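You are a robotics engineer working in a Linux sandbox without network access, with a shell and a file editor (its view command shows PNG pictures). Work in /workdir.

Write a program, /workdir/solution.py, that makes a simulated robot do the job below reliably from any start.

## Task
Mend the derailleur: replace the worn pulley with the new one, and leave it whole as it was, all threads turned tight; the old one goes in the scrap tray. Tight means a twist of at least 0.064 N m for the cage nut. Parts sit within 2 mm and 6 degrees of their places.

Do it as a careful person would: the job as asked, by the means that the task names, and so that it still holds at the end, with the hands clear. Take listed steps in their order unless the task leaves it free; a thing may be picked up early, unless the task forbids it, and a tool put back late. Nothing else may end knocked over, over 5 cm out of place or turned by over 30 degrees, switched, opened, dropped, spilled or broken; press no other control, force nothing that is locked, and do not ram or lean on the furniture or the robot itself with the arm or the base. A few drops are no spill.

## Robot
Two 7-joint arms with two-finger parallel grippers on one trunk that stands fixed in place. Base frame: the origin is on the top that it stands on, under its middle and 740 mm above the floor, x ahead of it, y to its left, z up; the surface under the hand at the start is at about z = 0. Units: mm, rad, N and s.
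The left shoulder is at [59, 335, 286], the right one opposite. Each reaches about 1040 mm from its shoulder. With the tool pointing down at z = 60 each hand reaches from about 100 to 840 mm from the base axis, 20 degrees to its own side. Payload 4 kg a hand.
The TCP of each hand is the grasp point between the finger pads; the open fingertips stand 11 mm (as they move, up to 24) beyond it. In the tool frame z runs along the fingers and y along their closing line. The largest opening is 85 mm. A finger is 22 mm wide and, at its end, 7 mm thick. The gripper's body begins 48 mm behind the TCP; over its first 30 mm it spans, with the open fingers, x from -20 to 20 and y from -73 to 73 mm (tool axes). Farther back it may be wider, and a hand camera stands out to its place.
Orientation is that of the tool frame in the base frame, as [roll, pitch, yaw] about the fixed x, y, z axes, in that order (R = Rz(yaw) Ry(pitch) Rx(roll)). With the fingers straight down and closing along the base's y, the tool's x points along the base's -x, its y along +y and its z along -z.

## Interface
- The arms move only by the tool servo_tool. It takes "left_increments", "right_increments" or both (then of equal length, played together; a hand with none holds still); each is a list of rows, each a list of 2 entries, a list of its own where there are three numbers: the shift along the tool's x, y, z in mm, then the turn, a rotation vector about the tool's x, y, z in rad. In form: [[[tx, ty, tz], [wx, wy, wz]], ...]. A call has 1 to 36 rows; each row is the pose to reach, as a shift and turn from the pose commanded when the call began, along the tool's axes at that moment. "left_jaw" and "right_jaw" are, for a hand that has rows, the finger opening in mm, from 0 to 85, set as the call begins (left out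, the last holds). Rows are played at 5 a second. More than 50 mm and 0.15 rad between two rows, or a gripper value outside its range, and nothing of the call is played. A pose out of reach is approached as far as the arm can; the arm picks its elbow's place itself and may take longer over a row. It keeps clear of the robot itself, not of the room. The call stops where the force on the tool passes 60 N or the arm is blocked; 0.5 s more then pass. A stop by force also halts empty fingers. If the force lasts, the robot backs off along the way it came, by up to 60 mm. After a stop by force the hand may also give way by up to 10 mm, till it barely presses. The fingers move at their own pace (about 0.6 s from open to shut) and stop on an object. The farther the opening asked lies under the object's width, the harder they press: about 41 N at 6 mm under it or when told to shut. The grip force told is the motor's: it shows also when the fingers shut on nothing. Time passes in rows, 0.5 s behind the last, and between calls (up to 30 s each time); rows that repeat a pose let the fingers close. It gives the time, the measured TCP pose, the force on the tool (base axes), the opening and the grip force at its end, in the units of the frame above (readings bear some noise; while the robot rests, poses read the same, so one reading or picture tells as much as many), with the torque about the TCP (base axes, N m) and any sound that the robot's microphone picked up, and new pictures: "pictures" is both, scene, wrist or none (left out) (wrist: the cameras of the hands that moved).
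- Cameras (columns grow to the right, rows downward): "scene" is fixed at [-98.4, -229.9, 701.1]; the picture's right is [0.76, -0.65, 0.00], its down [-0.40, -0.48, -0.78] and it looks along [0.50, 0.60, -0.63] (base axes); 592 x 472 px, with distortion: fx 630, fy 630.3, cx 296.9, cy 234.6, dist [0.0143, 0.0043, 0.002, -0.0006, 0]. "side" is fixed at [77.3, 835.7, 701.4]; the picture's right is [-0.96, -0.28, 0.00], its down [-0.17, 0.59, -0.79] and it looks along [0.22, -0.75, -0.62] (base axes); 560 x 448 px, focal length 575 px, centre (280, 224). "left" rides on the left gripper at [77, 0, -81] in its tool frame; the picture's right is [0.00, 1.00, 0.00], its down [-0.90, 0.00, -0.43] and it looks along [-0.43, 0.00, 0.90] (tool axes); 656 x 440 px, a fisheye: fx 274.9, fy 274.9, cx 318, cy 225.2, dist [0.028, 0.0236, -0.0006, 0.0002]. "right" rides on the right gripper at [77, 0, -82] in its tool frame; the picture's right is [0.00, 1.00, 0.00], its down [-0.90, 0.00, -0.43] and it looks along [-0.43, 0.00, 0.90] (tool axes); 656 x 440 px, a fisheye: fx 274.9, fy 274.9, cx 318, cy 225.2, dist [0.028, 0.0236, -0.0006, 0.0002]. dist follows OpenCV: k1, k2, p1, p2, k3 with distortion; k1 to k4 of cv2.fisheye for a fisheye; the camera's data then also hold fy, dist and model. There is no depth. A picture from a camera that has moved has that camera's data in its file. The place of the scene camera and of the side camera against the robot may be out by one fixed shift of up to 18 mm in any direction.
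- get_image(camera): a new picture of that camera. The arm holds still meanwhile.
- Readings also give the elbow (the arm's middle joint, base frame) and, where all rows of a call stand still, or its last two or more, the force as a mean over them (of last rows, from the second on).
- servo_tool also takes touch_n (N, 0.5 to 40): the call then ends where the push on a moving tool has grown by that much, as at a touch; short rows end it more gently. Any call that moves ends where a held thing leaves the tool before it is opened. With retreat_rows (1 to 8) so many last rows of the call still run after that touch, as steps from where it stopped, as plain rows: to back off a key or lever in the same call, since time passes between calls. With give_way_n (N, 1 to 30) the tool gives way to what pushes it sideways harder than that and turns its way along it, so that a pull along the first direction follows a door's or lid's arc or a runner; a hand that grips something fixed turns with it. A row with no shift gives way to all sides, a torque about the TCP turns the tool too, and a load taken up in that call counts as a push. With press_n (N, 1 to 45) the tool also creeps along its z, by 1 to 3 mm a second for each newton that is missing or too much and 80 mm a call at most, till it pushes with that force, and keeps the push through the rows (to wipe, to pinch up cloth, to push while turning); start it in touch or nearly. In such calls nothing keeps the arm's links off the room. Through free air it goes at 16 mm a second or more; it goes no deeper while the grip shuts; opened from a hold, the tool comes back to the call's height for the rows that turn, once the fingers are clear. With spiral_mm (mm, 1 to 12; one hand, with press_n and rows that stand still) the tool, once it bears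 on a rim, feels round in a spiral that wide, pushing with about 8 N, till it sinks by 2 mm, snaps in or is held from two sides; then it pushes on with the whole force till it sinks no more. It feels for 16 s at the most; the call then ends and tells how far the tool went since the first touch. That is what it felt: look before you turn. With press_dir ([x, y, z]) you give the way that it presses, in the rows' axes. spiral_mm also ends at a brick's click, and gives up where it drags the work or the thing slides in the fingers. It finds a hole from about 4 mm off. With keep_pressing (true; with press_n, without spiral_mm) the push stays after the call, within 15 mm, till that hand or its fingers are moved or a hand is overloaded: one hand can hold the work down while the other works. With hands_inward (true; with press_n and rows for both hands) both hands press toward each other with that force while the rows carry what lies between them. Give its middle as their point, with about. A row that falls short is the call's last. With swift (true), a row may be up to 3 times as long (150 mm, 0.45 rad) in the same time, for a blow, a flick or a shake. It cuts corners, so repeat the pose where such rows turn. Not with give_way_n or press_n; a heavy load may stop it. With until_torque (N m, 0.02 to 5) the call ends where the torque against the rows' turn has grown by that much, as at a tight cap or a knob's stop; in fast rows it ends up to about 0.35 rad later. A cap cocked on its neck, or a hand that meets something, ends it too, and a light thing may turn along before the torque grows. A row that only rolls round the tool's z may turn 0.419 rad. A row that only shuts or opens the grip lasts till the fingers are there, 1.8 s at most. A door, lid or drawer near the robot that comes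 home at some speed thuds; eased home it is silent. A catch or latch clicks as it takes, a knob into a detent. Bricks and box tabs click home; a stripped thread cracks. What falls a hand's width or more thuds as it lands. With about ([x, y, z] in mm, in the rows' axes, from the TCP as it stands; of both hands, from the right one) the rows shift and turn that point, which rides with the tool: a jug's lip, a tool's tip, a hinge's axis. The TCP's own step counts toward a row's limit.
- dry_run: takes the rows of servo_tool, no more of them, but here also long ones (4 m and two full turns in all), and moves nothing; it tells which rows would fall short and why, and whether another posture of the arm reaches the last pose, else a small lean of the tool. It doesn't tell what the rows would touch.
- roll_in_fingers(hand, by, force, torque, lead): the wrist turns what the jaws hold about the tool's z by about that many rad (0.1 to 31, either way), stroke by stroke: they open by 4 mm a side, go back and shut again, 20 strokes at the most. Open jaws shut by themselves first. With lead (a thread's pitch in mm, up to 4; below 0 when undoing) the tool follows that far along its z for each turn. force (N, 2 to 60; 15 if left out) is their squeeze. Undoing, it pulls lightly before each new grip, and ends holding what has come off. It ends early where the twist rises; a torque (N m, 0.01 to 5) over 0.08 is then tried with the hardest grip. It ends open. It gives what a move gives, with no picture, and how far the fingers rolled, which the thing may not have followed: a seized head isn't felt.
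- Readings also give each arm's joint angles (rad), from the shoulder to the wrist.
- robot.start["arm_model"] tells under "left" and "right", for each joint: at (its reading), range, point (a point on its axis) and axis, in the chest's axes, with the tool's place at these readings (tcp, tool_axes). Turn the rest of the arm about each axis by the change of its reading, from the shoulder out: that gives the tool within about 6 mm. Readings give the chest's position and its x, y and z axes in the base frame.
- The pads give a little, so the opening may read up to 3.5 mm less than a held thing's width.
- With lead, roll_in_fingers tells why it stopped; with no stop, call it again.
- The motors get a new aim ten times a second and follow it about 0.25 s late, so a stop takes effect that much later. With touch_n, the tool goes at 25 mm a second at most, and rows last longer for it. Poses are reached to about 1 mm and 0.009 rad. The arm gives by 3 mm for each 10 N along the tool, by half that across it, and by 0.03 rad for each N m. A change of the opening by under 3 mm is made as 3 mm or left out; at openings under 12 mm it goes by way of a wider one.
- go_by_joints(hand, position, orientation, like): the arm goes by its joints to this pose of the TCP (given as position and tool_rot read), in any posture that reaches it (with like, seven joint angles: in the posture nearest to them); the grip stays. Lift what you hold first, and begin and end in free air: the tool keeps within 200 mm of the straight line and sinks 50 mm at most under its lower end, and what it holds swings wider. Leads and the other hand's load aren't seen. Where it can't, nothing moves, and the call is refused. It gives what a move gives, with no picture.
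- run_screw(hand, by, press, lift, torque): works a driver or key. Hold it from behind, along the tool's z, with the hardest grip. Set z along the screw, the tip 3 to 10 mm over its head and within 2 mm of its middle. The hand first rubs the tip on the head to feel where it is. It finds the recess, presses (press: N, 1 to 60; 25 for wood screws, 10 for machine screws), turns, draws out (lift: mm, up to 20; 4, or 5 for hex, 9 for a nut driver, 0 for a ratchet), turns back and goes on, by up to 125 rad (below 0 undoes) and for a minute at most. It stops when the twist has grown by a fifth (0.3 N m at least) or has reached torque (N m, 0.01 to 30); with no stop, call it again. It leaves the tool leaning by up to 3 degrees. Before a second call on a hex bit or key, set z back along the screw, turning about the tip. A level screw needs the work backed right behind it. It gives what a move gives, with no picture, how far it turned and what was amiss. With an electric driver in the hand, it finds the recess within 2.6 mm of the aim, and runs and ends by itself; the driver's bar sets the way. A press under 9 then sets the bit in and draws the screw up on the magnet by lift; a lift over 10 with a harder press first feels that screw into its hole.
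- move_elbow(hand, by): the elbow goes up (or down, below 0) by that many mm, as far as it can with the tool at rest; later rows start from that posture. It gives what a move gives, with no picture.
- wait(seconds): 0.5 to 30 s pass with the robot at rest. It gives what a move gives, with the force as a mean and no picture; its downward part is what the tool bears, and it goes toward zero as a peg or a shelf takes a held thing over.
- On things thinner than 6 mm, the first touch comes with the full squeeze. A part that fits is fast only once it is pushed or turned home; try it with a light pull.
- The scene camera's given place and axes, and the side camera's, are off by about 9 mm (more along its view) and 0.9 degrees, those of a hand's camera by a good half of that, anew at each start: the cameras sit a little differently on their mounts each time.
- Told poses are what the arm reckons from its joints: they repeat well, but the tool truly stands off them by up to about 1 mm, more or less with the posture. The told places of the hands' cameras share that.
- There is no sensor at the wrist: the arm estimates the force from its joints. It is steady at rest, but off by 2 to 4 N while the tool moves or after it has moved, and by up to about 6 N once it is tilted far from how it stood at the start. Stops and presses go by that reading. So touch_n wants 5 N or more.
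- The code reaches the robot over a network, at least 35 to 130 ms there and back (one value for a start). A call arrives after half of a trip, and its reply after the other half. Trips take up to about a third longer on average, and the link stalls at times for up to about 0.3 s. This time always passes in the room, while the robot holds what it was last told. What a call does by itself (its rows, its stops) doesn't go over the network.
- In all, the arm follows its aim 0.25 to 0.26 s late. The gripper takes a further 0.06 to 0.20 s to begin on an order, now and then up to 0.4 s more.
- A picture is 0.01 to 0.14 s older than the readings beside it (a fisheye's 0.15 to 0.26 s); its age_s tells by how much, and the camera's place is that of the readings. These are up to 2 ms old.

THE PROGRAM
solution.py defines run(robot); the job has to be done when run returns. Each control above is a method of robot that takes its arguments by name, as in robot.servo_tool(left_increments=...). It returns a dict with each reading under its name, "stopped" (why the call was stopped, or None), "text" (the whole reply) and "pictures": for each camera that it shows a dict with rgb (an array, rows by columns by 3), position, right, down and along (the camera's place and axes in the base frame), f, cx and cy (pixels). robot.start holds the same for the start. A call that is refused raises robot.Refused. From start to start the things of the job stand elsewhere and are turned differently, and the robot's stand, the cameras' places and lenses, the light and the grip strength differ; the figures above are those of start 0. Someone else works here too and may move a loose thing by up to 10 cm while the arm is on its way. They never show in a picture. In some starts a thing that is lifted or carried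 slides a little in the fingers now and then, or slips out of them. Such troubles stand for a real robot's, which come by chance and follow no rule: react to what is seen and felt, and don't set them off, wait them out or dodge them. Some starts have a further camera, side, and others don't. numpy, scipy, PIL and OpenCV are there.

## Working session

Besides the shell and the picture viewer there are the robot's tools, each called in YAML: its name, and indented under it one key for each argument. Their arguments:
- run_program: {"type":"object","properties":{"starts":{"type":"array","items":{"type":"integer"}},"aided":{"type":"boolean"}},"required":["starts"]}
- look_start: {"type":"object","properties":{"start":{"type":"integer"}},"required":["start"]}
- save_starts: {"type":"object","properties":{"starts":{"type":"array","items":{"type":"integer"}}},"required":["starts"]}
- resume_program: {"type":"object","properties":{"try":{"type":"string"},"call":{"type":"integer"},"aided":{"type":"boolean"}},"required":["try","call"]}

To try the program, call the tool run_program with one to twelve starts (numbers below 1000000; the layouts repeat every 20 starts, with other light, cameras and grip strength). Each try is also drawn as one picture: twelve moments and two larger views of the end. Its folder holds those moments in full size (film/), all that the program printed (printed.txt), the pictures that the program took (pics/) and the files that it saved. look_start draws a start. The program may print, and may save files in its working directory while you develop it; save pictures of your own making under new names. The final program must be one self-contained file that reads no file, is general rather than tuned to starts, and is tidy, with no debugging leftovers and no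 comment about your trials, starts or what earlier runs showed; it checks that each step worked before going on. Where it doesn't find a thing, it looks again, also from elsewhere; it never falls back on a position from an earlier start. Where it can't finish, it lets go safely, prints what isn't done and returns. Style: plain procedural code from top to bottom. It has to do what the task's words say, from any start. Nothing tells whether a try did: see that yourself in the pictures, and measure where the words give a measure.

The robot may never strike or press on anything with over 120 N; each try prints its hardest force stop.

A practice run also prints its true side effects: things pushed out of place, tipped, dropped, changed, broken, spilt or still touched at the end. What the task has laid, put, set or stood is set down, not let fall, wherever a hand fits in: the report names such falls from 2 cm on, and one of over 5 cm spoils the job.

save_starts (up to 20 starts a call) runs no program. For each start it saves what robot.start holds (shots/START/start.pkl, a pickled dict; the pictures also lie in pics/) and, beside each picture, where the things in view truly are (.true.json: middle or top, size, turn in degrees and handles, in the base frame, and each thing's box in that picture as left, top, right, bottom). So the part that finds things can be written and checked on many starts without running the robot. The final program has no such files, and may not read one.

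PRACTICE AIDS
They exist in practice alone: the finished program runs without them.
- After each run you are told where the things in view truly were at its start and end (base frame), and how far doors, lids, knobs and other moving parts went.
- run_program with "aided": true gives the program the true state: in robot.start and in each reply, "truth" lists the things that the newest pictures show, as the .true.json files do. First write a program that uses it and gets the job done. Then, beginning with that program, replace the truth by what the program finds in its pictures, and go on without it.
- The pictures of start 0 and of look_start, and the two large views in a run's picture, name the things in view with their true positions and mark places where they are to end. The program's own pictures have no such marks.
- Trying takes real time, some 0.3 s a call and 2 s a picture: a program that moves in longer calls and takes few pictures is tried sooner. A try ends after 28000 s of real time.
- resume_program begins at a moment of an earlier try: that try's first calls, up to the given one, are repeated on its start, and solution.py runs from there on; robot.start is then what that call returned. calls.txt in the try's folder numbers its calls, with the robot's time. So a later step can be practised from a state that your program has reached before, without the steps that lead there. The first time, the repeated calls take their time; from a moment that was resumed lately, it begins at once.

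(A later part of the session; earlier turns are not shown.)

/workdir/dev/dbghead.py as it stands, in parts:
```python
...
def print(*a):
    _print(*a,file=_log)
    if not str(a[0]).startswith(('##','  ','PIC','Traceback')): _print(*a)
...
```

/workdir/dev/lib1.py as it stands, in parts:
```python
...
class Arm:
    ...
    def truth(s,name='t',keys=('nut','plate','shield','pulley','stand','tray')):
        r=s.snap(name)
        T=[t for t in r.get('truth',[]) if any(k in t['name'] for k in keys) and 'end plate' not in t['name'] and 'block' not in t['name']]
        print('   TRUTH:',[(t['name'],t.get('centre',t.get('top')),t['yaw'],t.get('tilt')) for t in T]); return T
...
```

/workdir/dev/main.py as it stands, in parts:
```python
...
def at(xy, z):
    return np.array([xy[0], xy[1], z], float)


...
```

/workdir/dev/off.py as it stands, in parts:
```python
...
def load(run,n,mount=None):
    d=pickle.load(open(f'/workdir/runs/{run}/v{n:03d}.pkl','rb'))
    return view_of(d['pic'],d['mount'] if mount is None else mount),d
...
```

```bash
cd /workdir; sed -n 330,660p dev/main.py
```

```text
    note(job, job.robot.go_by_joints(hand="left", position=p.tolist(), like=list(job.reading["left_joint angles"]),
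                                     orientation=Rotation.from_matrix(job.R).as_euler("xyz").tolist()))


def look(job):
    """A picture from the hand, once it has come to rest."""
    for _ in range(6):
        p, R = measured(job)
        note(job, job.robot.wait(seconds=0.5))
        if np.linalg.norm(measured(job)[0] - p) < 0.15 and np.abs(measured(job)[1] - R).max() < 0.0015:
            break
    reply = job.robot.get_image(camera="left")
    dbg_picture(job, reply) #DBG
    return view_of(reply["pictures"]["left"], job.mount)


def look_at(job, target, yaw, height=None, jaw=None):
    """Look at a point from above, leaning the tool only where the arm is short of room."""
    height = height or job.level + TRAVEL_LEVEL
    for lean in np.arange(0, 0.61, 0.05):
        R = down(yaw, lean)
        sight = R @ [-0.17, 0.0, 1.0]
        p = target - R @ CAMERA
        p = p + sight * (height - p[2]) / sight[2]
        if reachable(job, p, R):
            fly(job, p, yaw, lean, jaw)
            return look(job)
    return None


def rest_right_arm(job):
    """Raise the idle hand and take it aside, only as far as the work needs: a wall may stand close by."""
    p, R = measured(job, "right")
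    shift = R.T @ (np.array([350.0, min(p[1], job.stand.place[1] - 450), 400.0]) - p)
    count = int(np.linalg.norm(shift) / 35) + 1
    note(job, job.robot.servo_tool(right_increments=[[(shift * k / count).tolist(), [0, 0, 0]]
                                                     for k in range(1, count + 1)]))


# ---------------------------------------------------------------- finding the work

def stud_place(job, stud, level):
    """A point on the upright through a point of the stand."""
    return at(job.stand.place[:2] + turned(stud, job.stand.turn), job.level + level)


def find_stand(job):
    """Find the yellow stand from high up; it has to show at the same place from two viewpoints."""
    table = np.array([400.0, 200.0, job.level + STAND_LEVEL])
    view = view_of(job.robot.start["pictures"]["left"], job.mount)
    yaw = -np.pi / 2
    for spot in ((340, 300), (340, 0), (340, 550), (500, 150), (500, 450), None):
        for first in rectangles(view, yellowness, 0.1, table, 520, STAND_HALF, 4):
            closer = look_at(job, first.place, yaw, SEARCH_HEIGHT, jaw=85)
            for second in rectangles(closer, yellowness, 0.1, first.place, 120, STAND_HALF, 4) if closer else []:
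                if np.linalg.norm(second.place - first.place) < 25 and abs(np.sin(second.turn - first.turn)) < 0.08:
                    second.turn = nearest(second.turn, np.pi, easy_yaw(job, second.place) + 0.55 * np.pi)
                    job.stand = second
                    return
        if spot:
            fly(job, at(spot, SEARCH_HEIGHT), yaw, jaw=85)
            view = look(job)
    raise Failed("the derailleur's stand was not found")


def sight_nuts(job, view):
    """The tops of both nuts in a picture, or None."""
    stand = match(view, rectangle(STAND_HALF, 4), job.stand.place, 20, job.stand.turn + np.arange(-0.08, 0.09, 0.02), 1.0)
    nut = job.parts.nuts[0]
    fits = [match(view, nut.outline, at(stand.place[:2] + turned([x, 0], stand.turn), job.level + STUD_LEVEL), 13,
                  turns_of(nut)) for x in (-STUD_OFFSET, STUD_OFFSET)]
    spacing = np.linalg.norm(fits[0].place - fits[1].place) / (2 * STUD_OFFSET)
    return [fit.place for fit in fits] if min(fit.score for fit in fits) > 0.4 and abs(spacing - 1) < 0.05 else None


def calibrate(job):
    """Learn the height of the plate, how the camera sits on the hand and where the studs are."""
    middle, yaw = at(job.stand.place, job.level + STUD_LEVEL), job.stand.turn
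    round_about = np.sign(easy_yaw(job, middle) - yaw) * np.pi / 2
    sightings = []
    for aside, higher, quarter in ((40, 40, 0), (0, 0, 2), (0, 0, 1), (-40, 0, 0), (0, 0, 0)):
        view = look_at(job, middle + at(turned([0, aside], yaw), 0), yaw + quarter * round_about,
                       job.level + TRAVEL_LEVEL + higher)
        tops = view and sight_nuts(job, view)
        if tops:
            sightings.append((view.picture, project(view, np.array(tops)), quarter))
            guess = np.array(tops)[:, :2]
    if len(sightings) < 4:
        raise Failed("the cage nuts were not seen")

    fly(job, at(guess.mean(0), 0), yaw, jaw=0)
    higher = land(job, job.level + tip_length(0))
    if abs(higher) > 6:
        raise Failed("the cage plate was not felt between the nuts")
    job.level += higher

    def misfit(values):
        tops = np.c_[values[6:].reshape(2, 2), np.full(2, job.level + STUD_LEVEL)]
        errors = [(project(view_of(picture, values[:6]), tops) - pixels).ravel() for picture, pixels, _ in sightings]
        return np.concatenate(errors + [values[:3] / 15, values[3:6] / 0.03])

    solved = least_squares(misfit, np.r_[np.zeros(6), guess.ravel()], loss="soft_l1", f_scale=0.5,
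                           x_scale=[1, 1, 1, 0.005, 0.005, 0.005, 1, 1, 1, 1])
    dbg("calibrated", job.level, solved.x.round(4), solved.fun.round(1)) #DBG
    if np.median(np.abs(solved.fun)) > 1.0:
        raise Failed("the camera's pictures of the nuts do not agree")
    job.mount = solved.x[:6]

    view = sight_stand(job, jaw=85)
    studs = turned(solved.x[6:].reshape(2, 2) - job.stand.place[:2], -job.stand.turn)
    reds = [hub_redness(view, stud_place(job, stud, job.parts.worn.seat + job.parts.worn.thick)) for stud in studs]
    dbg("studs", studs, reds) #DBG
    if abs(reds[0] - reds[1]) < 0.06:
        raise Failed("the worn pulley could not be told from the good one")
    parts, studs = job.parts, studs[np.argsort(reds)]
    parts.worn.stud = parts.new.stud = parts.shield.stud = parts.nuts[0].stud = studs[0]
    parts.nuts[1].stud, parts.plate.stud = studs[1], studs.mean(0)


def hub_redness(view, top):
    """How red a pulley is in the band that shows round its shield."""
    steps = np.arange(-18, 18.1, 0.5)
    radius = np.hypot(*np.meshgrid(steps, steps))
    return np.median(redness(top_view(view, top, 18, 0.5))[(radius > 13.5) & (radius < 17.5)])


def sight_stand(job, jaw=None):
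    """Measure the loose stand anew, always from the same side. Gives the picture."""
    outline = rectangle(STAND_HALF, 4)
    for _ in range(4):
        before = job.stand
        view = look_at(job, at(before.place, job.level - 12), before.turn, jaw=jaw)
        if view is None:
            break
        rough = match(view, outline, at(before.place, job.level + STAND_LEVEL), 12,
                      before.turn + np.arange(-0.1, 0.11, 0.02), 1.0)
        fine = match(view, outline, rough.place, 2, [rough.turn], 0.5, yellow_tone)
        if fine.score < 0.45:
            find_stand(job)
            job.stand.turn = nearest(job.stand.turn, np.pi, before.turn)
            continue
        job.stand = fine
        if np.linalg.norm(fine.place[:2] - before.place[:2]) < 4:
            return view
    raise Failed("the stand could not be measured")


def surveys(job):
    """Pictures of the board from one viewpoint after another."""
    for spot in ((-40, 0), (130, 0), (-160, 0), (60, -90), (-60, -90), (60, 40)):
        view = look_at(job, stud_place(job, spot, BOARD_LEVEL), job.stand.turn, job.level + SURVEY_LEVEL)
        if view:
            yield view


def map_board(job, view):
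    """Mark, in mm cells along the base's axes, where the board round the stand is bare."""
    middle = at(job.stand.place, job.level + BOARD_LEVEL)
    image = np.log(top_view(view, middle, 260, 1.0) + 8)
    grey = image.mean(2)
    gx, gy = (ndimage.gaussian_filter(grey, 1.3, order=order) for order in ((1, 0), (0, 1)))
    xx, xy, yy = (ndimage.gaussian_filter(v, 2.0) for v in (gx * gx, gx * gy, gy * gy))
    cornered = np.sqrt(np.maximum((xx + yy) / 2 - np.hypot((xx - yy) / 2, xy), 0))
    tint = ndimage.gaussian_filter(image - grey[..., None], (1.5, 1.5, 0))
    x, y = np.indices(grey.shape) - 260
    near = (np.hypot(x, y) > 90) & (np.hypot(x, y) < 125)
    off_colour = np.linalg.norm(tint - np.median(tint[near], 0), axis=2)
    bare = (cornered < 3.5 * np.median(cornered[near])) & (np.hypot(gx, gy) < 0.07) & (off_colour < 0.1)
    labels = ndimage.label(ndimage.binary_opening(bare, iterations=3))[0]
    board = labels == np.bincount(labels[near & (labels > 0)], minlength=1).argmax()
    bare = board & (labels > 0)
    hull = cv2.convexHull(np.argwhere(ndimage.binary_opening(bare, iterations=12)).astype(np.float32))
    job.board = SimpleNamespace(corner=middle[:2] - 260, bare=bare, hull=hull)
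    dbg_image("board", np.hstack([np.exp(image), np.exp(image) * (0.3 + 0.7 * job.board.bare[..., None])])) #DBG


def find_tray(job):
    rim = job.level + BOARD_LEVEL + TRAY_RIM
    for view in surveys(job):
        trays = rectangles(view, blueness, 0.12, at(job.stand.place, rim), 340, TRAY_HALF, 12)
        if trays and trays[0].score > 0.75:
            job.tray = trays[0]
            return
    raise Failed("the scrap tray was not found")


def inside(box, half, xy):
    return bool(np.all(np.abs(turned(xy[:2] - box.place[:2], -box.turn)) < half))


def sight_line(view, point, z):
    """The point at height z that shows at the same pixel."""
    return view.eye + (point - view.eye) * (z - view.eye[2]) / (point[2] - view.eye[2])


def on_ground(job, view, point, thick):
    """The top of a part that shows at this point and lies on the stand, the tray, the board or the table."""
    board = job.level + BOARD_LEVEL
    for box, half, z in ((job.stand, STAND_HALF, job.level + STAND_LEVEL), (job.tray, TRAY_HALF, board + TRAY_FLOOR)):
        if inside(box, half, sight_line(view, point, z + thick)):
            return sight_line(view, point, z + thick)
    top = sight_line(view, point, board + thick)
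    on_board = cv2.pointPolygonTest(job.board.hull, tuple(top[:2] - job.board.corner), True) > -12
    return top if on_board else sight_line(view, point, job.level - PLATE_OVER_TABLE + thick)


def changes(job, view, earlier):
    """The middles of the patches in which two pictures of the board differ, the strongest first."""
    middle = at(job.stand.place, job.level + BOARD_LEVEL + 4)
    now, then = (np.log(ndimage.gaussian_filter(top_view(v, middle, 300, 1.0), (1, 1, 0)) + 15) for v in (view, earlier))
    light = cv2.medianBlur(np.clip(128 + 100 * (now - then), 0, 255).astype(np.uint8), 71)
    now -= (light - 128.0) / 100
    window = np.ones((5, 5), np.uint8)
    change = np.maximum(np.maximum(now - cv2.dilate(then, window), cv2.erode(then, window) - now), 0).max(2)
    labels, count = ndimage.label(ndimage.binary_closing(change > 0.12, iterations=2))
    dbg_image("change", np.hstack([np.exp(now), np.repeat(change[..., None], 3, 2) * 600])) #DBG
    found = [np.argwhere(labels == k + 1) for k in np.argsort(-ndimage.sum(change, labels, np.arange(count) + 1))[:25]]
    return [middle + at(cells.mean(0) - 300, 0) for cells in found if len(cells) > 30]


def search_for(job, part):
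    """Look over the board for a loose part, and note its place. Tells whether it was found."""
    parts = job.parts
    others = [other for other in (*parts.nuts, parts.plate, parts.shield, parts.worn, parts.new)
              if other is not part and other.place is not None]
    for view in surveys(job):
        earlier = min(job.pictures, key=lambda old: np.linalg.norm(old.eye - view.eye))
        guesses = changes(job, view, earlier) if part is not parts.new else patches(
            view, redness, 0.15, at(job.stand.place, job.level + BOARD_LEVEL + 12), 300, 1200)
        cage = project(view, np.array([stud_place(job, nut.stud, -6) for nut in parts.nuts]))
        fits = [match(view, part.outline, on_ground(job, view, guess, part.thick), 6 + part.half / 4, turns_of(part), 0.5)
                for guess in guesses if np.linalg.norm(project(view, guess) - cage, axis=1).min() > 20]
        fits = [fit for fit in fits if fit.score > part.least
                and all(np.linalg.norm(fit.place[:2] - other.place[:2]) > 9 for other in others)]
        if fits:
            best = max(fits, key=lambda fit: fit.score)
            part.place, part.turn = best.place - [0, 0, part.thick], best.turn
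            return True
    return False


def obstacles(job):
    """The stand, the derailleur's body, its pulleys, its studs and the tray, as upright boxes: top, turn and half size."""
    side = np.sign(job.parts.nuts[1].stud[0])
    return [(stud_place(job, side * np.array(middle), level), job.stand.turn + turn, half)
            for middle, level, turn, half in (((0, 0), STAND_LEVEL, 0, STAND_HALF), ((16, 22), -26, 0.36, (51, 13)),
                                              ((0, 0), -7, 0, (54, 22)), ((0, 0), STUD_LEVEL, 0, (44, 12)))
            ] + [(job.tray.place, job.tray.turn, TRAY_HALF)]


def clearance(p, R, jaw, boxes):
    """How far the hand at this pose stays from the boxes."""
    blocks = [((-11, 11), jaw / 2 + 8, tip_length(jaw)), ((-13, 13), jaw / 2 + 22, -8), ((-20, 20), 73, -48),
              ((45, 100), 24, -62)]
    hand = p + np.array([[x, y, z] for xs, side, z in blocks for x in np.linspace(*xs, 3)
                         for y in np.linspace(-side, side, 7)]) @ R.T
    return min(np.maximum((np.abs(turned(hand[:, :2] - top[:2], -turn)) - half).max(1), hand[:, 2] - top[2]).min()
               for top, turn, half in boxes)


def footprint(part, yaw, margin):
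    """The cells that a part and the open fingers cover."""
    cells = turned(np.moveaxis(np.indices((121, 121)) - 60, 0, -1), -yaw)
    x, y = np.abs(cells[..., 0]) - margin, np.abs(cells[..., 1]) - margin
    return ((x < part.half) & (y < max(12, part.width / 2)) | (x < 11) & (y < part.width / 2 + 12)).astype(np.uint8)


def free_spot(job, part, lean):
    """A bare spot of the board, near the stand, where the hand has room. It counts as taken from then on."""
    z = job.level + BOARD_LEVEL
    for margin in (8, 5, 2):
        for yaw in job.stand.turn + np.array([0, -np.pi / 2, -np.pi / 4]):
            shape = footprint(part, yaw, margin)
            cells = np.argwhere(cv2.erode(job.board.bare.astype(np.uint8), shape, borderValue=0)[::2, ::2]) * 2
            away = np.linalg.norm(cells + job.board.corner - job.stand.place[:2], axis=1)
            for cell in cells[np.argsort(away)]:
                place, R = at(cell + job.board.corner, z), down(yaw, lean)
                p = place - R[:, 2] * (tip_length(part.width) + TIP_GAP)
                if reachable(job, p, R) and clearance(p, R, part.width + 12, obstacles(job)) > 12:
                    taken = np.zeros(job.board.bare.shape, np.uint8)
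                    taken[tuple(cell)] = 1
                    job.board.bare &= cv2.dilate(taken, footprint(part, yaw, 0)) == 0
                    return place, nearest(yaw, 2 * np.pi, easy_yaw(job, place))
    raise Failed("there is no free spot for the " + part.name)


# ---------------------------------------------------------------- handling the parts

def wide(part):
    """The opening with which the fingers go round a part; for the shield they must stay over the pulley's hub."""
    return part.width + (5.5 if part.name == "dust shield" else 9)


def grip_point(part, place, R):
    """The TCP with the fingertips just above a part's underside."""
    return place + [0, 0, NUT_GAP if "nut" in part.name else TIP_GAP] - R[:, 2] * tip_length(part.width)


def descend(job, z):
    """Go down to a height, the last of the way slowly. Tells whether the way was free."""
    return not (feel(job, z + 4, step=4) or feel(job, z)) and measured(job)[0][2] < z + 1.2


def land(job, z):
    """Go down to a touch that is expected at a height. Gives how far above that height it came."""
    feel(job, z + 4, step=4) or feel(job, z - 10)
    return measured(job)[0][2] - z


def grip(job, part, place):
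    """Shut the fingers on a part and note how it sits in them. Tells whether they hold it."""
    set_jaw(job, 0)
    if abs(opening(job) - part.width) > 2.5:
        set_jaw(job, wide(part))
        return False
    p, R = measured(job)
    job.held = SimpleNamespace(part=part, offset=R.T @ (place - p) * [1, 0, 1], R=R, lean=yaw_and_lean(job)[1])
    dbg("gripped", part.name, (R.T @ (place - p)).round(2)) #DBG
    return True


def sits_well(job, view):
    """Measure the held part between the fingers. Tells whether it still sits as it was gripped."""
    held, (p, R) = job.held, measured(job)
    back = held.R @ R.T
    as_gripped = SimpleNamespace(picture=view.picture, eye=back @ (view.eye - p), axes=view.axes @ back.T)
    top = held.R @ held.offset + [0, 0, held.part.thick]
    yaw = np.arctan2(-held.R[0, 1], held.R[1, 1])
    seen = match(as_gripped, held.part.outline, top, 6, turns_of(held.part) if held.part is job.parts.new else [yaw])
    shift = turned((seen.place - top)[:2], -yaw)
    dbg("in hand", held.part.name, shift.round(2), seen.score) #DBG
```

```bash
cd /workdir; sed -n 660,1000p dev/main.py
```

```text
    dbg("in hand", held.part.name, shift.round(2), seen.score) #DBG
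    if seen.score < 0.7 * held.part.least or np.abs(shift).max() > 2.2:
        return False
    held.offset[1] += shift[1]
    return True


def release(job):
    part, job.held = job.held.part, None
    set_jaw(job, wide(part))
    feel(job, job.p[2] + 12, step=4, force=10)


def carry(job, place, yaw):
    """Bring the held part over a place. Gives the TCP's height with the part down on it."""
    p = place - down(yaw, job.held.lean) @ job.held.offset
    fly(job, p, yaw, job.held.lean)
    return p[2]


def park(job):
    """Set the held part down on the bare board."""
    part = job.held.part
    for _ in range(4):
        place, yaw = free_spot(job, part, job.held.lean)
        z = carry(job, place, yaw)
        sits_well(job, look(job)) #DBG
        move(job, at(job.p, z + 36), step=20)
        if -3.5 < land(job, z) < 7:
            p, R = measured(job)
            dbg("park", part.name, place, p[2] - z) #DBG
            part.place, part.turn = at(p + R @ job.held.offset, place[2]), yaw
            release(job)
            return True
    raise Failed("the " + part.name + " could not be set down")


def choose_grip(job, part):
    """The yaw and the least lean at which the hand reaches a loose part and stays clear."""
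    easy = easy_yaw(job, part.place)
    period = part.period or np.pi / 12
    yaws = nearest(part.turn, period, easy) + period * np.arange(-24, 25)
    yaws = sorted(yaws[np.abs(yaws - easy) < 2.7], key=lambda yaw: abs(yaw - job.stand.turn))
    for lean in np.arange(0, 0.61, 0.05):
        for yaw in yaws:
            R = down(yaw, lean)
            p = grip_point(part, part.place, R)
            if reachable(job, p, R) and clearance(p, R, wide(part), obstacles(job)) > 6:
                return yaw, lean
    raise Failed("the hand cannot get at the " + part.name)


def pick_up(job, part):
    """Take a loose part, seen from two viewpoints just before. Tells whether the hand holds it."""
    top = part.place + [0, 0, part.thick]
    above = look_at(job, top, choose_grip(job, part)[0], jaw=wide(part) + 20)
    first = above and match(above, part.outline, top, 12, turns_of(part))
    if not first or first.score < part.least:
        return False
    part.place, part.turn = first.place - [0, 0, part.thick], first.turn
    yaw, lean = choose_grip(job, part)
    R = down(yaw, lean)
    p = grip_point(part, part.place, R)
    fly(job, p, yaw, lean)
    move(job, p + [0, 0, 42], step=20)
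    close = look(job)
    second = match(close, part.outline, first.place, 6, [first.turn])
    top, miss = crossing(above, first.place, close, second.place)
    dbg("crossing", part.name, first.place.round(2), top.round(2), miss, first.score, second.score) #DBG
    if second.score < 0.8 * part.least or miss > 1.5:
        return False

    raised = top[2] - first.place[2] > 4.5 or part.place[2] > job.level + BOARD_LEVEL + 5
    place = (sight_line(above, first.place, top[2]) if raised else first.place) - [0, 0, part.thick]
    p = grip_point(part, place, R)
    move(job, at(p, job.p[2]), jaw=wide(part))
    corner = tip_length(wide(part)) * np.cos(lean) + 11 * np.sin(lean)
    ground = land(job, place[2] + corner)
    dbg("ground", ground) #DBG
    if ground > 3.5:
        return False
    if ground > -4.5:
        place[2] += ground
        p[2] = job.p[2] + NUT_GAP * (part in job.parts.nuts)
    move(job, at(job.p, p[2]), step=4)
    if not grip(job, part, place):
        return False
    feel(job, job.p[2] + 12, step=3, force=10)
    return True


def take_off(job, part):
    """Lift a part off its stud; a nut is unscrewed first. Tells whether the hand holds it."""
    dbg_check(job, "take_off", part) #DBG
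    if part in job.parts.nuts:
        return unscrew(job, part)
    sight_stand(job, jaw=wide(part))
    place, yaw = stud_place(job, part.stud, part.seat), job.stand.turn
    p = grip_point(part, place, down(yaw))
    fly(job, p, yaw)
    in_place = abs(land(job, p[2] - TIP_GAP)) < 2.2 if part is job.parts.shield else descend(job, p[2])
    if not in_place or not grip(job, part, place):
        return False
    low = job.p
    if feel(job, low[2] + STUD_LEVEL - part.seat + 3, force=10):
        move(job, low, step=2)
        release(job)
        return False
    return True


def get_hold_of(job, part):
    """Take a part from wherever it is. If it isn't there, look for it on the board and then on its stud."""
    for _ in range(6):
        if take_off(job, part) if part.place is None else pick_up(job, part):
            part.place = None
            return
        set_jaw(job, wide(part))
        if not search_for(job, part):
            part.place = None
    raise Failed("the " + part.name + " could not be taken")


def handle(job, part, put_down):
    """Take a part and put it down; begin anew if it slips out of the fingers on the way."""
    for _ in range(6):
        try:
            get_hold_of(job, part)
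            if put_down(job):
                return
        except Lost:
            print("The " + part.name + " slipped out of the fingers.")
            set_jaw(job, wide(part))
            if not search_for(job, part):
                part.place = None
    raise Failed("the " + part.name + " could not be put in its place")


def put_on(job):
    """Lower the held part down its stud. One that has slid in the fingers or won't go on is set aside again."""
    part = job.held.part
    rest = part.seat + THREAD_LENGTH * (part in job.parts.nuts)
    for _ in range(2):
        if not sits_well(job, sight_stand(job)):
            break
        z = carry(job, stud_place(job, part.stud, rest), job.stand.turn)
        feel(job, z + STUD_LEVEL - rest + 3, step=4) or feel(job, z - 9)
        dbg("put on", part.name, measured(job)[0][2] - z) #DBG
        for _ in range(2):
            if measured(job)[0][2] > z + 1.8:
                servo(job, [[[0, 0, 0], [0, 0, 0]]] * 2, press_n=8, spiral_mm=3, press_dir=(-job.R[2]).tolist())
                dbg("spiral", part.name, measured(job)[0][2] - z) #DBG
        if abs(measured(job)[0][2] - z) < 1.8:
            if part in job.parts.nuts:
                return screw_down(job, part)
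            release(job)
            return True
        feel(job, z + STUD_LEVEL - rest + 3, step=2, force=10)
    park(job)
    return False


def spin(job, by, pitch=0.0, **options):
    """Roll the tool about its own axis; above 0 screws down, and the tool follows the thread."""
    count = int(np.ceil(abs(by) / 0.41889))
    return servo(job, [[[0, 0, pitch * angle / (2 * np.pi)], [0, 0, angle]]
                       for angle in by * np.arange(1, count + 1) / count], **options)


def unscrew(job, nut):
    """Turn a nut off, stroke by stroke, until it can be lifted. Tells whether the hand holds it."""
    view = sight_stand(job, jaw=wide(nut))
    seen = match(view, nut.outline, stud_place(job, nut.stud, STUD_LEVEL), 2.5, turns_of(nut))
    if seen.score < 0.8 * nut.least:
        return False
    place = stud_place(job, nut.stud, nut.seat)
    yaw = nearest(seen.turn, nut.period, easy_yaw(job, place) - STROKE / 2)
    p = grip_point(nut, place, down(yaw))
    fly(job, p, yaw)
    if not descend(job, p[2]):
        return False
    needed = int(np.ceil(THREAD_TURN / STROKE))
    for stroke in range(1, needed + 5):
        set_jaw(job, 0)
        if abs(opening(job) - nut.width) > 2.5 or spin(job, -STROKE, THREAD_PITCH):
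            return False
        if stroke >= needed:
            low = job.p
            if grip(job, nut, at(measured(job)[0], job.level + THREAD_LENGTH + 0.3)):
                if not feel(job, low[2] + 9, force=8):
                    return True
                job.held = None
                move(job, low, step=2)
        set_jaw(job, wide(nut))
        spin(job, STROKE)
    return False


def screw_down(job, nut):
    """Run the held nut down its thread, then tighten it by torque. Tells whether it is tight on its seat."""
    job.held = None
    last_yaw, turn = easy_yaw(job, job.p) - STROKE / 2, 0.0
    while turn < THREAD_TURN - 1.5 * STROKE:
        set_jaw(job, 0)
        yaw = yaw_and_lean(job)[0]
        stopped = spin(job, yaw - last_yaw, THREAD_PITCH, until_torque=2 * TIGHT)
        turn += yaw - yaw_and_lean(job)[0]
        set_jaw(job, wide(nut))
        if stopped:
            break
        spin(job, -STROKE)
    for _ in range(6):
        note(job, job.robot.roll_in_fingers(hand="left", by=8, lead=THREAD_PITCH, torque=TIGHT, force=40))
        job.p, job.R = measured(job)
        turn += abs(job.reading["fingers rolled"])
        dbg("turned", turn) #DBG
        at_the_end = abs(job.reading["fingers rolled"]) < 0.2 or turn > THREAD_TURN + STROKE
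        if at_the_end and "torque asked" in (job.reading["stopped"] or ""):
            break
    else:
        raise Failed("the " + nut.name + " did not come tight")
    feel(job, job.p[2] + 14, step=4, force=10)
    return turn > THREAD_TURN - STROKE


def scrap(job):
    """Set the held pulley down in the middle of the tray."""
    part = job.held.part
    for _ in range(4):
        view = look_at(job, job.tray.place, job.stand.turn, job.level + TRAVEL_LEVEL + 30)
        tray = view and match(view, rectangle(TRAY_HALF, 12), job.tray.place, 12,
                              job.tray.turn + np.arange(-0.15, 0.16, 0.03), 1.0)
        if not tray or tray.score < 0.7:
            find_tray(job)
            continue
        job.tray = tray
        sits_well(job, view) #DBG
        place = at(tray.place, job.level + BOARD_LEVEL + TRAY_FLOOR)
        easy = easy_yaw(job, place)
        yaws = nearest(tray.turn, np.pi / 2, easy) + np.pi / 2 * np.array([0, 1, -1])
        yaw = next((yaw for yaw in yaws
                    if clearance(grip_point(part, place, down(yaw)), down(yaw), wide(part), obstacles(job)[:-1]) > 8), None)
        if yaw is None:
            break
        z = carry(job, place, yaw)
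        move(job, at(job.p, z + 45), step=20)
        if -2.8 < land(job, z) < 7:
            dbg("scrap", measured(job)[0][2] - z) #DBG
            part.place = place
            release(job)
            return True
    raise Failed("the worn pulley could not be laid in the tray")


def let_go(job):
    """Set down what is held, and take the hand up and away."""
    if job.held:
        park(job)
    set_jaw(job, min(opening(job) + 9, 85))
    move(job, at(job.p, max(job.p[2], job.level + SURVEY_LEVEL)), step=20)


def mend(job):
    parts = job.parts
    find_stand(job)
    rest_right_arm(job)
    calibrate(job)
    job.pictures = list(islice(surveys(job), 3))
    map_board(job, job.pictures[0])
    find_tray(job)
    if not search_for(job, parts.new):
        raise Failed("the new pulley was not found")

    for part in (*parts.nuts, parts.plate, parts.shield):
        handle(job, part, park)
    handle(job, parts.worn, scrap)
    for part in (parts.new, parts.shield, parts.plate, *parts.nuts):
        dbg_check(job, "put_on", part) #DBG
        handle(job, part, put_on)
    sight_stand(job, jaw=85)


def run(robot):
    job = SimpleNamespace(robot=robot, reading=robot.start, parts=describe_parts(), mount=np.zeros(6),
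                          shoulder=np.array([59.0, 335.0, 286.0]), level=PLATE_OVER_TABLE,
                          stand=None, tray=None, board=None, pictures=[], held=None)
    job.p, job.R = measured(job)
    try:
        mend(job)
        print("The derailleur is mended.")
    except (Failed, robot.Refused) as reason:
        print("Not finished:", repr(reason))
        dbg_failure(job) #DBG
    let_go(job)
```

```bash
cd /workdir; cat dev/est.py; echo ------; cat dev/off.py; echo ------; cat dev/exp_drop.py; echo -----; cat dev/build.py; echo ----; cat /tmp/k.py; cat dev/resume.py; cat dev/lg.sh
```

```text
def solid(discs, thick, step):
    """Points that fill a flat part made of discs (place along x, radius), and the area of its face."""
    x, y = np.meshgrid(*[np.arange(-45, 45, step) + step / 2] * 2)
    inside = np.any([np.hypot(x - middle, y) < radius for middle, radius in discs], 0)
    z = thick * (np.arange(inside.sum()) * 0.618 % 1 - 0.5)
    return np.c_[x[inside], y[inside], z], inside.sum() * step ** 2

def sight_line(view, point, z):
    return view.eye + (point - view.eye) * ((z - view.eye[2]) / (point[..., 2:] - view.eye[2]))

def change_map(view, earlier, middle, ignored):
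    now, then = (np.log(ndimage.gaussian_filter(top_view(v, middle, 300, 1.0), (0.7, 0.7, 0)).clip(0) + 15) for v in (view, earlier))
    dark = np.maximum(now, then).max(2) < np.log(45)
    now -= (cv2.medianBlur(np.clip(128 + 100 * (now - then), 0, 255).astype(np.uint8), 71) - 128.0) / 100
    window = np.ones((3, 3), np.uint8)
    change = np.maximum(now - cv2.dilate(then, window), cv2.erode(then, window) - now).max(2)
    votes = np.where(dark, 0, np.clip((change - TH) / SL, NEG, 1)).astype(np.float32)
    for points in ignored:
        cells = np.round(sight_line(view, points, middle[2]) - middle)[:, 1::-1].astype(np.int32) + 300
        hull = cv2.convexHull(cells)
        cv2.drawContours(votes, [hull], 0, 0, -1)
        cv2.drawContours(votes, [hull], 0, 0, 11)
    return votes

def fit_pose(part, views, maps, middle, lowest):
    random = np.random.default_rng(0)
    def score(centres, turns):
        axes = turns.as_matrix()
        points = centres[:, None] + part.points @ axes.transpose(0, 2, 1)
        total = 0
        for view, votes in zip(views, maps):
            cells = np.clip(np.round(sight_line(view, points, middle[2]) - middle).astype(int) + 300, 0, 600)
            sight = view.eye - centres
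            facing = np.abs((sight * axes[..., 2]).sum(1)) / np.linalg.norm(sight, axis=1)
            shown = facing + np.sqrt(1 - facing ** 2) * part.thick / part.width
            total = total + votes[cells[..., 0], cells[..., 1]].mean(1) * shown
        return total / len(views) - 0.1 * np.maximum(lowest - points[..., 2].min(1), 0) - FLAT * (1 - np.abs(axes[:, 2, 2]))
    seeds = []
    for view, votes in zip(views, maps):
        cells = np.argwhere(cv2.blur(votes, (5, 5)) > 0.3)
        if len(cells):
            cells = cells[random.integers(len(cells), size=2500)]
            seeds.append(sight_line(view, middle + np.c_[cells - 300, 0 * cells[:, 0]], lowest + 110 * random.random((2500, 1)) ** 2))
    if not seeds: return None
    centres = np.vstack(seeds)
    turns = Rotation.from_rotvec(random.normal(0, 0.25, centres.shape)) * Rotation.from_euler("z", random.uniform(0, np.pi, (len(centres), 1)))
    for spread in np.geomspace(1, 0.06, 20):
        best = np.repeat(np.argsort(-score(centres, turns))[:100], 10)
        moved = spread * (np.arange(1000) % 10 > 0)[:, None]
        centres = centres[best] + moved * random.normal(0, 1, (1000, 3)) * [part.half / 4, part.half / 4, 6]
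        turns = Rotation.from_rotvec(moved * random.normal(0, 0.3, (1000, 3))) * turns[best]
    return centres[0], turns[0].as_matrix(), score(centres[:1], turns[:1])[0]
------
import sys,pickle,glob,numpy as np,cv2
src=open('/workdir/dev/main.py').read()
exec(''.join(l for l in src.splitlines(True) if '#DBG' not in l))
np.set_printoptions(precision=2,suppress=True,linewidth=200)
def load(run,n,mount=None):
    d=pickle.load(open(f'/workdir/runs/{run}/v{n:03d}.pkl','rb'))
    return view_of(d['pic'],d['mount'] if mount is None else mount),d
def save(name,im): cv2.imwrite(name,np.clip(im,0,255).astype(np.uint8)[:,:,::-1])
def samples(runs=None):
    out=[]
    for d in sorted(glob.glob('/workdir/runs/017_start*')):
        run=d.split('/')[-1]; V={}; C={}
        for f in sorted(glob.glob(d+'/v*.pkl')):
            x=pickle.load(open(f,'rb')); t=x.get('tag')
            if t is None: continue
            v=view_of(x['pic'],x['mount'])
            if t[0]=='close': C.setdefault(t[1],[]).append((v,t[3]))
            else: V.setdefault(t[0],[]).append(v)
        for n in range(6):
            if n in V and n+1 in V:
                job=SimpleNamespace(**pickle.load(open(d+'/job%d.pkl'%n,'rb')))
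                out.append(SimpleNamespace(run=run[9:],n=n,job=job,before=V[n],after=V[n+1],close=[c[0] for c in C.get(n,[])],truth=C[n][0][1] if n in C else None))
    return out
------
SPOTS=((-40,0),(0,-110),(0,75),(130,0),(-160,0))
TN={'first cage nut':'cage nut','second cage nut':'cage nut','cage plate':'outer cage plate','dust shield':'dust shield','worn pulley':'worn pulley','new pulley':'pulley'}
def views(job,tag):
    seen=[]
    for k,spot in enumerate(SPOTS):
        _D.tag=(tag,k)
        look_at(job,stud_place(job,spot,BOARD_LEVEL),job.stand.turn,job.level+SURVEY_LEVEL,jaw=85)
        for t in _D.truth:
            if 'centre' in t and not any(u['name']==t['name'] and u['centre']==t['centre'] for u in seen): seen.append(t)
    _D.tag=None
    return seen
def mend(job):
    P=job.parts; rng=np.random.default_rng(int(abs(job.p.sum())*1000))
    find_stand(job); rest_right_arm(job); calibrate(job)
    job.pictures=list(islice(surveys(job),3)); map_board(job,job.pictures[0]); find_tray(job); search_for(job,P.new)
    _D.quiet=True
    before=views(job,0)
    for n,part in enumerate((*P.nuts,P.plate,P.shield,P.worn,P.new)):
        pickle.dump({k:v for k,v in vars(job).items() if k not in('robot','reading','pictures')},open('job%d.pkl'%n,'wb'))
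        log=[]; natural=False
        try:
            if part is P.plate: part.seat-=2.5
            ok=take_off(job,part) if part.place is None else pick_up(job,part)
            if not ok: print(part.name,'not taken'); job.held=None; set_jaw(job,wide(part)); before=views(job,n+1); continue
            t0=job.reading['time_s']; lean=job.held.lean
            for k in range(4):
                fly(job,stud_place(job,(-120+rng.uniform(-20,20),60*(-1)**k),0),job.stand.turn,lean); look(job)
                T=[t for t in _D.truth if t['name']==TN[part.name] and np.linalg.norm(np.array(t['centre'])-job.p)<45]
                if T: log.append('%.0f,%.0f,%.0f/%d'%(*(np.array(T[0]['centre'])-measured(job)[0]),T[0]['tilt']))
            stud=np.array(part.stud); spot=np.array([rng.uniform(-150,-90),rng.uniform(-90,90)]) if part is not P.worn else np.array([150.,0])
            u=max(0,rng.uniform(-0.4,1)) if part not in (P.plate,P.shield) or rng.random()<.5 else rng.uniform(.4,1)
            xy=stud+u*(spot-stud)+rng.normal(0,2,2)
            fly(job,stud_place(job,xy,0),job.stand.turn,lean); job.held=None; set_jaw(job,part.width+6)
        except Lost:
            natural=True
        except Failed as e:
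            print(part.name,repr(e)); job.held=None
        frm=(measured(job)[0]-job.stand.place).round(0)
        after=views(job,n+1)
        new=[t for t in after if t['name']==TN[part.name] and not any(u['name']==t['name'] and np.abs(np.array(u['centre'])-t['centre']).max()<2.5 for u in before)]
        new=[t for t in new if not(t['name']=='dust shield' and t['tilt']==0 and abs(t['centre'][2]-77)<2)]
        print(part.name[:10],'NATURAL' if natural else '',' '.join(log),'from',frm[:2],'->',[((np.array(t['centre'])-at(job.stand.place,0)).round(0).tolist(),t['tilt']) for t in new])
        if new:
            for k,yaw in enumerate((job.stand.turn,job.stand.turn-np.pi/2)):
                _D.tag=('close',n,k,new[0])
                try: look_at(job,np.array(new[0]['centre'],float),yaw,jaw=60)
                except (Failed,job.robot.Refused): pass
            _D.tag=None
        before=after
-----
import sys,re
src=open('/workdir/dev/main.py').read()
if len(sys.argv)>1 and sys.argv[1]=='final':
    out=''.join(l for l in src.splitlines(True) if '#DBG' not in l)
else:
    out=src.replace('#DBGHEAD',open('/workdir/dev/dbghead.py').read())
    if len(sys.argv)>2: out+='\n'+open(sys.argv[2]).read()
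open('/workdir/solution.py','w').write(out)
compile(out,'solution.py','exec'); print(len(out.splitlines()),'lines')
----
exec(open('/workdir/dev/off.py').read()); exec(open('/workdir/dev/est.py').read())
import time
TH,SL,NEG,FLAT=[float(a) for a in sys.argv[1:5]]; sel=[int(c) for c in sys.argv[5]]
S=pickle.load(open('/tmp/S.pkl','rb'))
D={'nut':([(0,6.3)],1.8),'plate':([(x,7.8) for x in range(-24,25,4)]+[(-32,11.9),(32,11.9)],3.6),'shield':([(0,11.8)],2.5),'worn':([(0,19)],4),'new':([(0,20.5)],4)}
E=[]
for s in S:
    P=s.job.parts; part=[*P.nuts,P.plate,P.shield,P.worn,P.new][s.n]; key=['nut','nut','plate','shield','worn','new'][s.n]
    if s.run=='12' and s.n in(2,3): continue
    part.points,area=solid(D[key][0],part.thick,D[key][1])
    src=(stud_place(s.job,part.stud,part.seat) if part.place is None else part.place+[0,0,4])+[0,0,part.thick/2]
    ghost=src+np.c_[turned(part.points[:,:2],s.job.stand.turn),part.points[:,2]]
    middle=at(s.job.stand.place,40); t=time.time()
    views=[s.after[k] for k in sel]; maps=[change_map(s.after[k],s.before[k],middle,[ghost]) for k in sel]
    r=fit_pose(part,views,maps,middle,0.0)
    T=s.truth
    if r is None: print(s.run,key,'nothing',T and T['centre']); continue
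    c,A,sc=r; tilt=np.degrees(np.arccos(abs(A[2,2])))
    if T:
        e=c-T['centre']; tt=min(T['tilt'],180-T['tilt']); E.append([*np.abs(e),abs(tilt-tt)*(key!='nut')])
        if len(sys.argv)>6 or np.abs(e).max()>5 or sc<.3: print(s.run,key,'z%d'%T['centre'][2],'err',e.round(1),'tilt %d/%d'%(tilt,tt),'sc %.2f'%sc)
    else: print(s.run,key,'no truth',(c-at(middle,0)).round(),'sc %.2f'%sc)
print('median',np.median(E,0),'p80',np.percentile(E,80,axis=0),'t %.1f'%(time.time()-t))
"""resume.py run checkpoint [code-file]: builds solution.py that goes on from a checkpoint; prints the call number."""
import sys,glob,pickle,base64,zlib,subprocess
run=glob.glob('/workdir/runs/%s*'%sys.argv[1])[0]; ck=glob.glob(run+'/ck_*%s*.pkl'%sys.argv[2]); assert len(ck)==1,ck
raw=open(ck[0],'rb').read(); t=pickle.loads(raw)['reading']['time_s']
call=[l.split()[0] for l in open(run+'/calls.txt') if l.split()[2:3]==['s'] and abs(float(l.split()[1])-t)<0.051][0]
STEPS=[('take_off_first','handle(job,P.nuts[0],park)'),('take_off_second','handle(job,P.nuts[1],park)'),('take_off_cage','handle(job,P.plate,park)'),
('take_off_dust','handle(job,P.shield,park)'),('take_off_worn','handle(job,P.worn,scrap)')]+[('put_on_'+n,'dbg_check(job,"put_on",P.%s);handle(job,P.%s,put_on)'%(v,v)) for n,v in
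 (('new','new'),('dust','shield'),('cage','plate'),('first','nuts[0]'),('second','nuts[1]'))]
k=[i for i,(n,c) in enumerate(STEPS) if n in ck[0]][0]
body=open(sys.argv[3]).read() if len(sys.argv)>3 else '\n'.join(c for n,c in STEPS[k:])+'\nsight_stand(job,jaw=85)'
tail='''
import base64,zlib
def mend(job):
    fresh=job.parts
    vars(job).update(pickle.loads(zlib.decompress(base64.b64decode(%r)))); P=job.parts
    for a,b in zip([*P.nuts,P.plate,P.shield,P.worn,P.new],[*fresh.nuts,fresh.plate,fresh.shield,fresh.worn,fresh.new]):
        for k,v in vars(b).items():
            if k not in ('stud','place','turn') and (k not in ('on',) or not hasattr(a,k)): setattr(a,k,v)
%s
'''%(base64.b64encode(zlib.compress(raw)),''.join('    '+l+'\n' for l in body.split('\n')))
open('/tmp/tail.py','w').write(tail)
subprocess.run(['python3','/workdir/dev/build.py','dbg','/tmp/tail.py']); print(run.split('/')[-1],'call',call)
#!/bin/bash
# lg.sh run [pattern] [width]
d=/workdir/runs/$1; [ -d $d ] || d=$(ls -d /workdir/runs/$1* | head -1)
f=$d/log.txt; [ -f $f ] || f=$d/printed.txt
sed -e 's/left joints allow a turn about the tool.s z of: \[[^]]*\]//' -e 's/^\(PIC [0-9]* [^ ]*\).*/\1/' $f | grep -E "${2:-.}" | cut -c1-${3:-230}
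```

```bash
cd /workdir; cat dev/dbghead.py; ls runs; cat runs/017_start1/printed.txt | head -30; nproc; ls /tmp/S.pkl
```

```text
import pickle, time, sys, traceback, os
_D = SimpleNamespace(t0=time.time(), n=0, fits=[], quiet=False)
np.set_printoptions(precision=3, suppress=True, linewidth=200)
_log=open('log.txt','w',buffering=1); _print=print
def print(*a):
    _print(*a,file=_log)
    if not str(a[0]).startswith(('##','  ','PIC','Traceback')): _print(*a)
def dbg(*a):
    print('##', *a)
def _where():
    names=[]; f=sys._getframe(2)
    while f and f.f_code.co_name not in ('run','mend'):
        if f.f_code.co_name not in ('note','servo'): names.append(f.f_code.co_name)
        f=f.f_back
    return '/'.join(names[::-1])
def dbg_reading(job):
    r=job.reading; p,R=measured(job); w=_where()
    extra=' | '.join(l for l in r['text'].split('\n') if not l.startswith(('right_','chest','left_','time_s','truth','stops so far')))
    if w.endswith('look') and not extra: return
    print('  %.1f rt%.0f %s p%s e%s F%s Tz%s w%s/%s %s'%(r['time_s'],time.time()-_D.t0,w,p,(p-job.p).round(1),r['left_force'],r['left_torque'][2],r['left_gripper_width'],r['left_grasp_force'],extra[:260]))
def dbg_picture(job,reply):
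    _D.n+=1; _D.fits=[]
    pic=reply['pictures']['left']; _D.truth=reply.get('truth',[])
    T=[t for t in reply.get('truth',[]) if any(k in t['name'] for k in ('nut','plate','shield','pulley','stand','tray')) and 'end plate' not in t['name'] and 'block' not in t['name']]
    pickle.dump(dict(pic=pic,last={k:v for k,v in job.reading.items() if k not in('pictures','text')},truth=T,mount=job.mount,level=job.level,where=_where(),held=job.held and job.held.part.name,stand=job.stand,tray=job.tray,tag=getattr(_D,'tag',None)),open('v%03d.pkl'%_D.n,'wb'))
    print('PIC',_D.n,_where(),' '.join('%s%s/%s/%s'%(t['name'].replace(' ','_'),[int(v) if v==int(v) else v for v in t.get('centre',t.get('top'))],t['yaw'],t.get('tilt')) for t in T))
def dbg_fit(image,pts,score,place,turn):
    if _D.quiet: return
    im=np.clip(image,0,255).astype(np.uint8)[:,:,::-1]; k=220/im.shape[0]
    im=cv2.resize(im,(220,220),interpolation=cv2.INTER_CUBIC).copy()
    for i,j in pts: cv2.circle(im,(int((j+.5)*k),int((i+.5)*k)),0,(0,255,0),-1)
    cv2.putText(im,'%d %.2f'%(_D.n,score),(2,14),0,0.5,(255,255,0),1)
    _D.fits.append(im); cv2.imwrite('f%03d_%d.png'%(_D.n,len(_D.fits)),im)
    print('   fit',_D.n,len(_D.fits),_where(),place.round(2),'%.3f'%turn,'score %.2f'%score)
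def dbg_image(name,im):
    cv2.imwrite('%s%03d.png'%(name,_D.n),np.clip(im,0,255).astype(np.uint8)[:,:,::-1])
def dbg_failure(job):
    print(traceback.format_exc())
    try:
        look(job)
        if not job.held: set_jaw(job,min(85,opening(job)+9))
        if job.stand:
            for k,v in enumerate(surveys(job)):
                if k==1: break
    except Exception as e: print('dbg failure',repr(e))
def dbg_check(job,step,part):
    d={k:v for k,v in vars(job).items() if k!='robot'}
    d['reading']={k:v for k,v in job.reading.items() if k!='pictures'}
    name='ck_%s_%s.pkl'%(step,part.name.replace(' ','_'))
    if not os.path.exists(name): pickle.dump(d,open(name,'wb'))
    print('## CHECK',name,job.reading['time_s'])
002_start0
003_start0
004_start0
005_start0
006_start0
007_start0
008_start0
009_start0
010_start0
011_start0
012_start0
013_start1
014_start11
014_start15
014_start2
015_start15
016_start10
016_start11
016_start12
016_start13
016_start15
016_start3
016_start4
016_start5
016_start6
016_start7
016_start8
016_start9
017_start10
017_start11
017_start12
017_start15
017_start21
017_start23
017_start32
017_start33
017_start35
017_start8
2
/tmp/S.pklcat: runs/017_start1/printed.txt: No such file or directory
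```

View /workdir/start0/pics/000_scene.png

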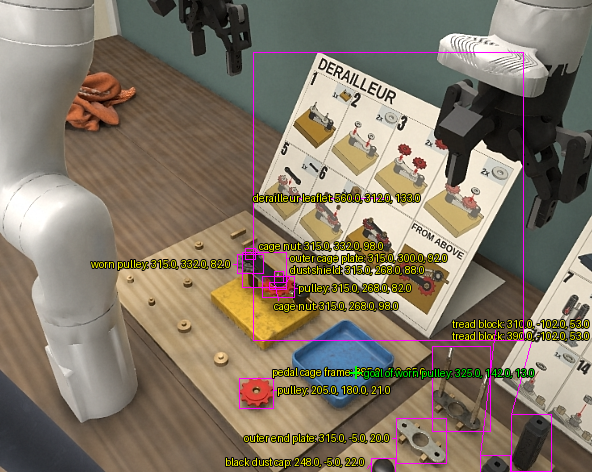

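```bash
cd /workdir; cat > /tmp/l.py <<'E'
exec(open('/workdir/dev/off.py').read())
S=pickle.load(open('/tmp/S.pkl','rb'))
for key,ns in (('nut',(0,1)),('plate',(2,)),('shield',(3,)),('worn',(4,)),('new',(5,))):
    print(key,' '.join('%s:%s/%d'%(s.run,','.join('%d'%v for v in (np.array(s.truth['centre'])-at(s.job.stand.place,0))),min(s.truth['tilt'],180-s.truth['tilt'])) if s.truth else s.run+':-' for s in S if s.n in ns))
print(S[0].job.stand, S[0].job.tray, S[0].job.parts.worn.stud, S[0].truth)
E
python3 /tmp/l.py; grep -h NATURAL runs/017*/printed.txt; for r in 016_start12 016_start15; do dev/lg.sh $r 'left the tool|slipped|gripped' 200; done; ls runs/016_start12 | grep -v -E '^(v|f)[0-9]'
```

```text
nut 10:-82,85,15/90 10:97,84,15/90 11:-65,92,14/0 11:140,18,6/90 12:148,39,5/0 12:0,-33,103/0 21:-41,79,14/0 21:-56,-159,15/90 32:37,88,14/0 32:-78,37,15/90 33:41,110,14/0 33:-35,45,36/0 35:-37,144,15/90 35:-44,95,15/90
plate 10:-82,-4,11/0 11:36,95,24/17 12:- 21:28,128,11/0 32:-37,58,33/0 33:-69,-8,11/0 35:-45,98,23/18
shield 10:27,111,11/0 11:- 12:- 21:70,101,11/0 32:15,116,17/34 33:-9,114,15/22 35:-
worn 10:35,-134,17/0 11:- 12:-8,-34,101/49 21:0,-84,22/31 32:120,-87,13/0 33:2,-86,18/19 35:-2,9,84/20
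new 10:74,15,22/32 11:-28,0,35/0 12:28,82,22/32 21:73,117,19/12 32:- 33:73,120,18/19 35:-
namespace(place=array([363.93, 399.86,  29.26]), turn=np.float64(-1.5706026050005122), score=np.float64(0.7553542986154005)) namespace(place=array([373.4 , 242.88,  34.76]), turn=np.float64(-0.01801419854799044), score=np.float64(0.9624341129040476)) [-32.08   0.01] {'name': 'cage nut', 'centre': [281.0, 485.0, 15.0], 'size': [14.0, 12.0, 9.0], 'yaw': 122.0, 'tilt': 90, 'foot_top_z': [9.0, 21.0]}
first cage NATURAL 0,1,-20/0 -0,-0,-20/0 from [ 30. 130.] -> [([-41.0, 80.0, 14.0], 180)]
## gripped first cage nut [-0.14  0.   24.54]
## gripped second cage nut [-0.38  0.1  24.14]
## gripped cage plate [ 0.49 -0.33 24.44]
## gripped dust shield [ 0.4  -0.44 23.94]
## gripped worn pulley [ 0.61  0.36 22.04]
## gripped new pulley [ 0.21 -0.07 21.95]
## gripped dust shield [-0.04  0.34 23.53]
## gripped cage plate [-0.32 -0.22 23.68]
  527.3 rt906 handle/put_on/carry/fly/move p[365.3 301.3 146.8] e[0.  1.5 0.6] F[-0.7, -1.8, 0.3] Tz0.04 w0.0/18.2  | stopped in row 2 (left hand): the held thing left the tool; the commanded pose is 
The cage plate slipped out of the fingers.
## gripped first cage nut [ 0.15 -0.09 25.84]
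## gripped second cage nut [-0.05 -0.04 25.54]
## gripped cage plate [ 0.8  -0.23 24.03]
  339.8 rt680 handle/park/carry/fly/move p[345.6 154.2 146. ] e[  8.7 -43.6  -0.3] F[0.0, 0.0, 0.2] Tz-0.03 w0.0/15.7  | stopped in row 5 (left hand): the held thing left the tool; the commanded pose 
The cage plate slipped out of the fingers.
board010.png
calls.txt
change032.png
ck_put_on_cage_plate.pkl
ck_put_on_dust_shield.pkl
ck_put_on_new_pulley.pkl
ck_take_off_cage_plate.pkl
ck_take_off_dust_shield.pkl
ck_take_off_first_cage_nut.pkl
ck_take_off_second_cage_nut.pkl
ck_take_off_worn_pulley.pkl
film
film.png
pics
printed.txt
solution.py
```

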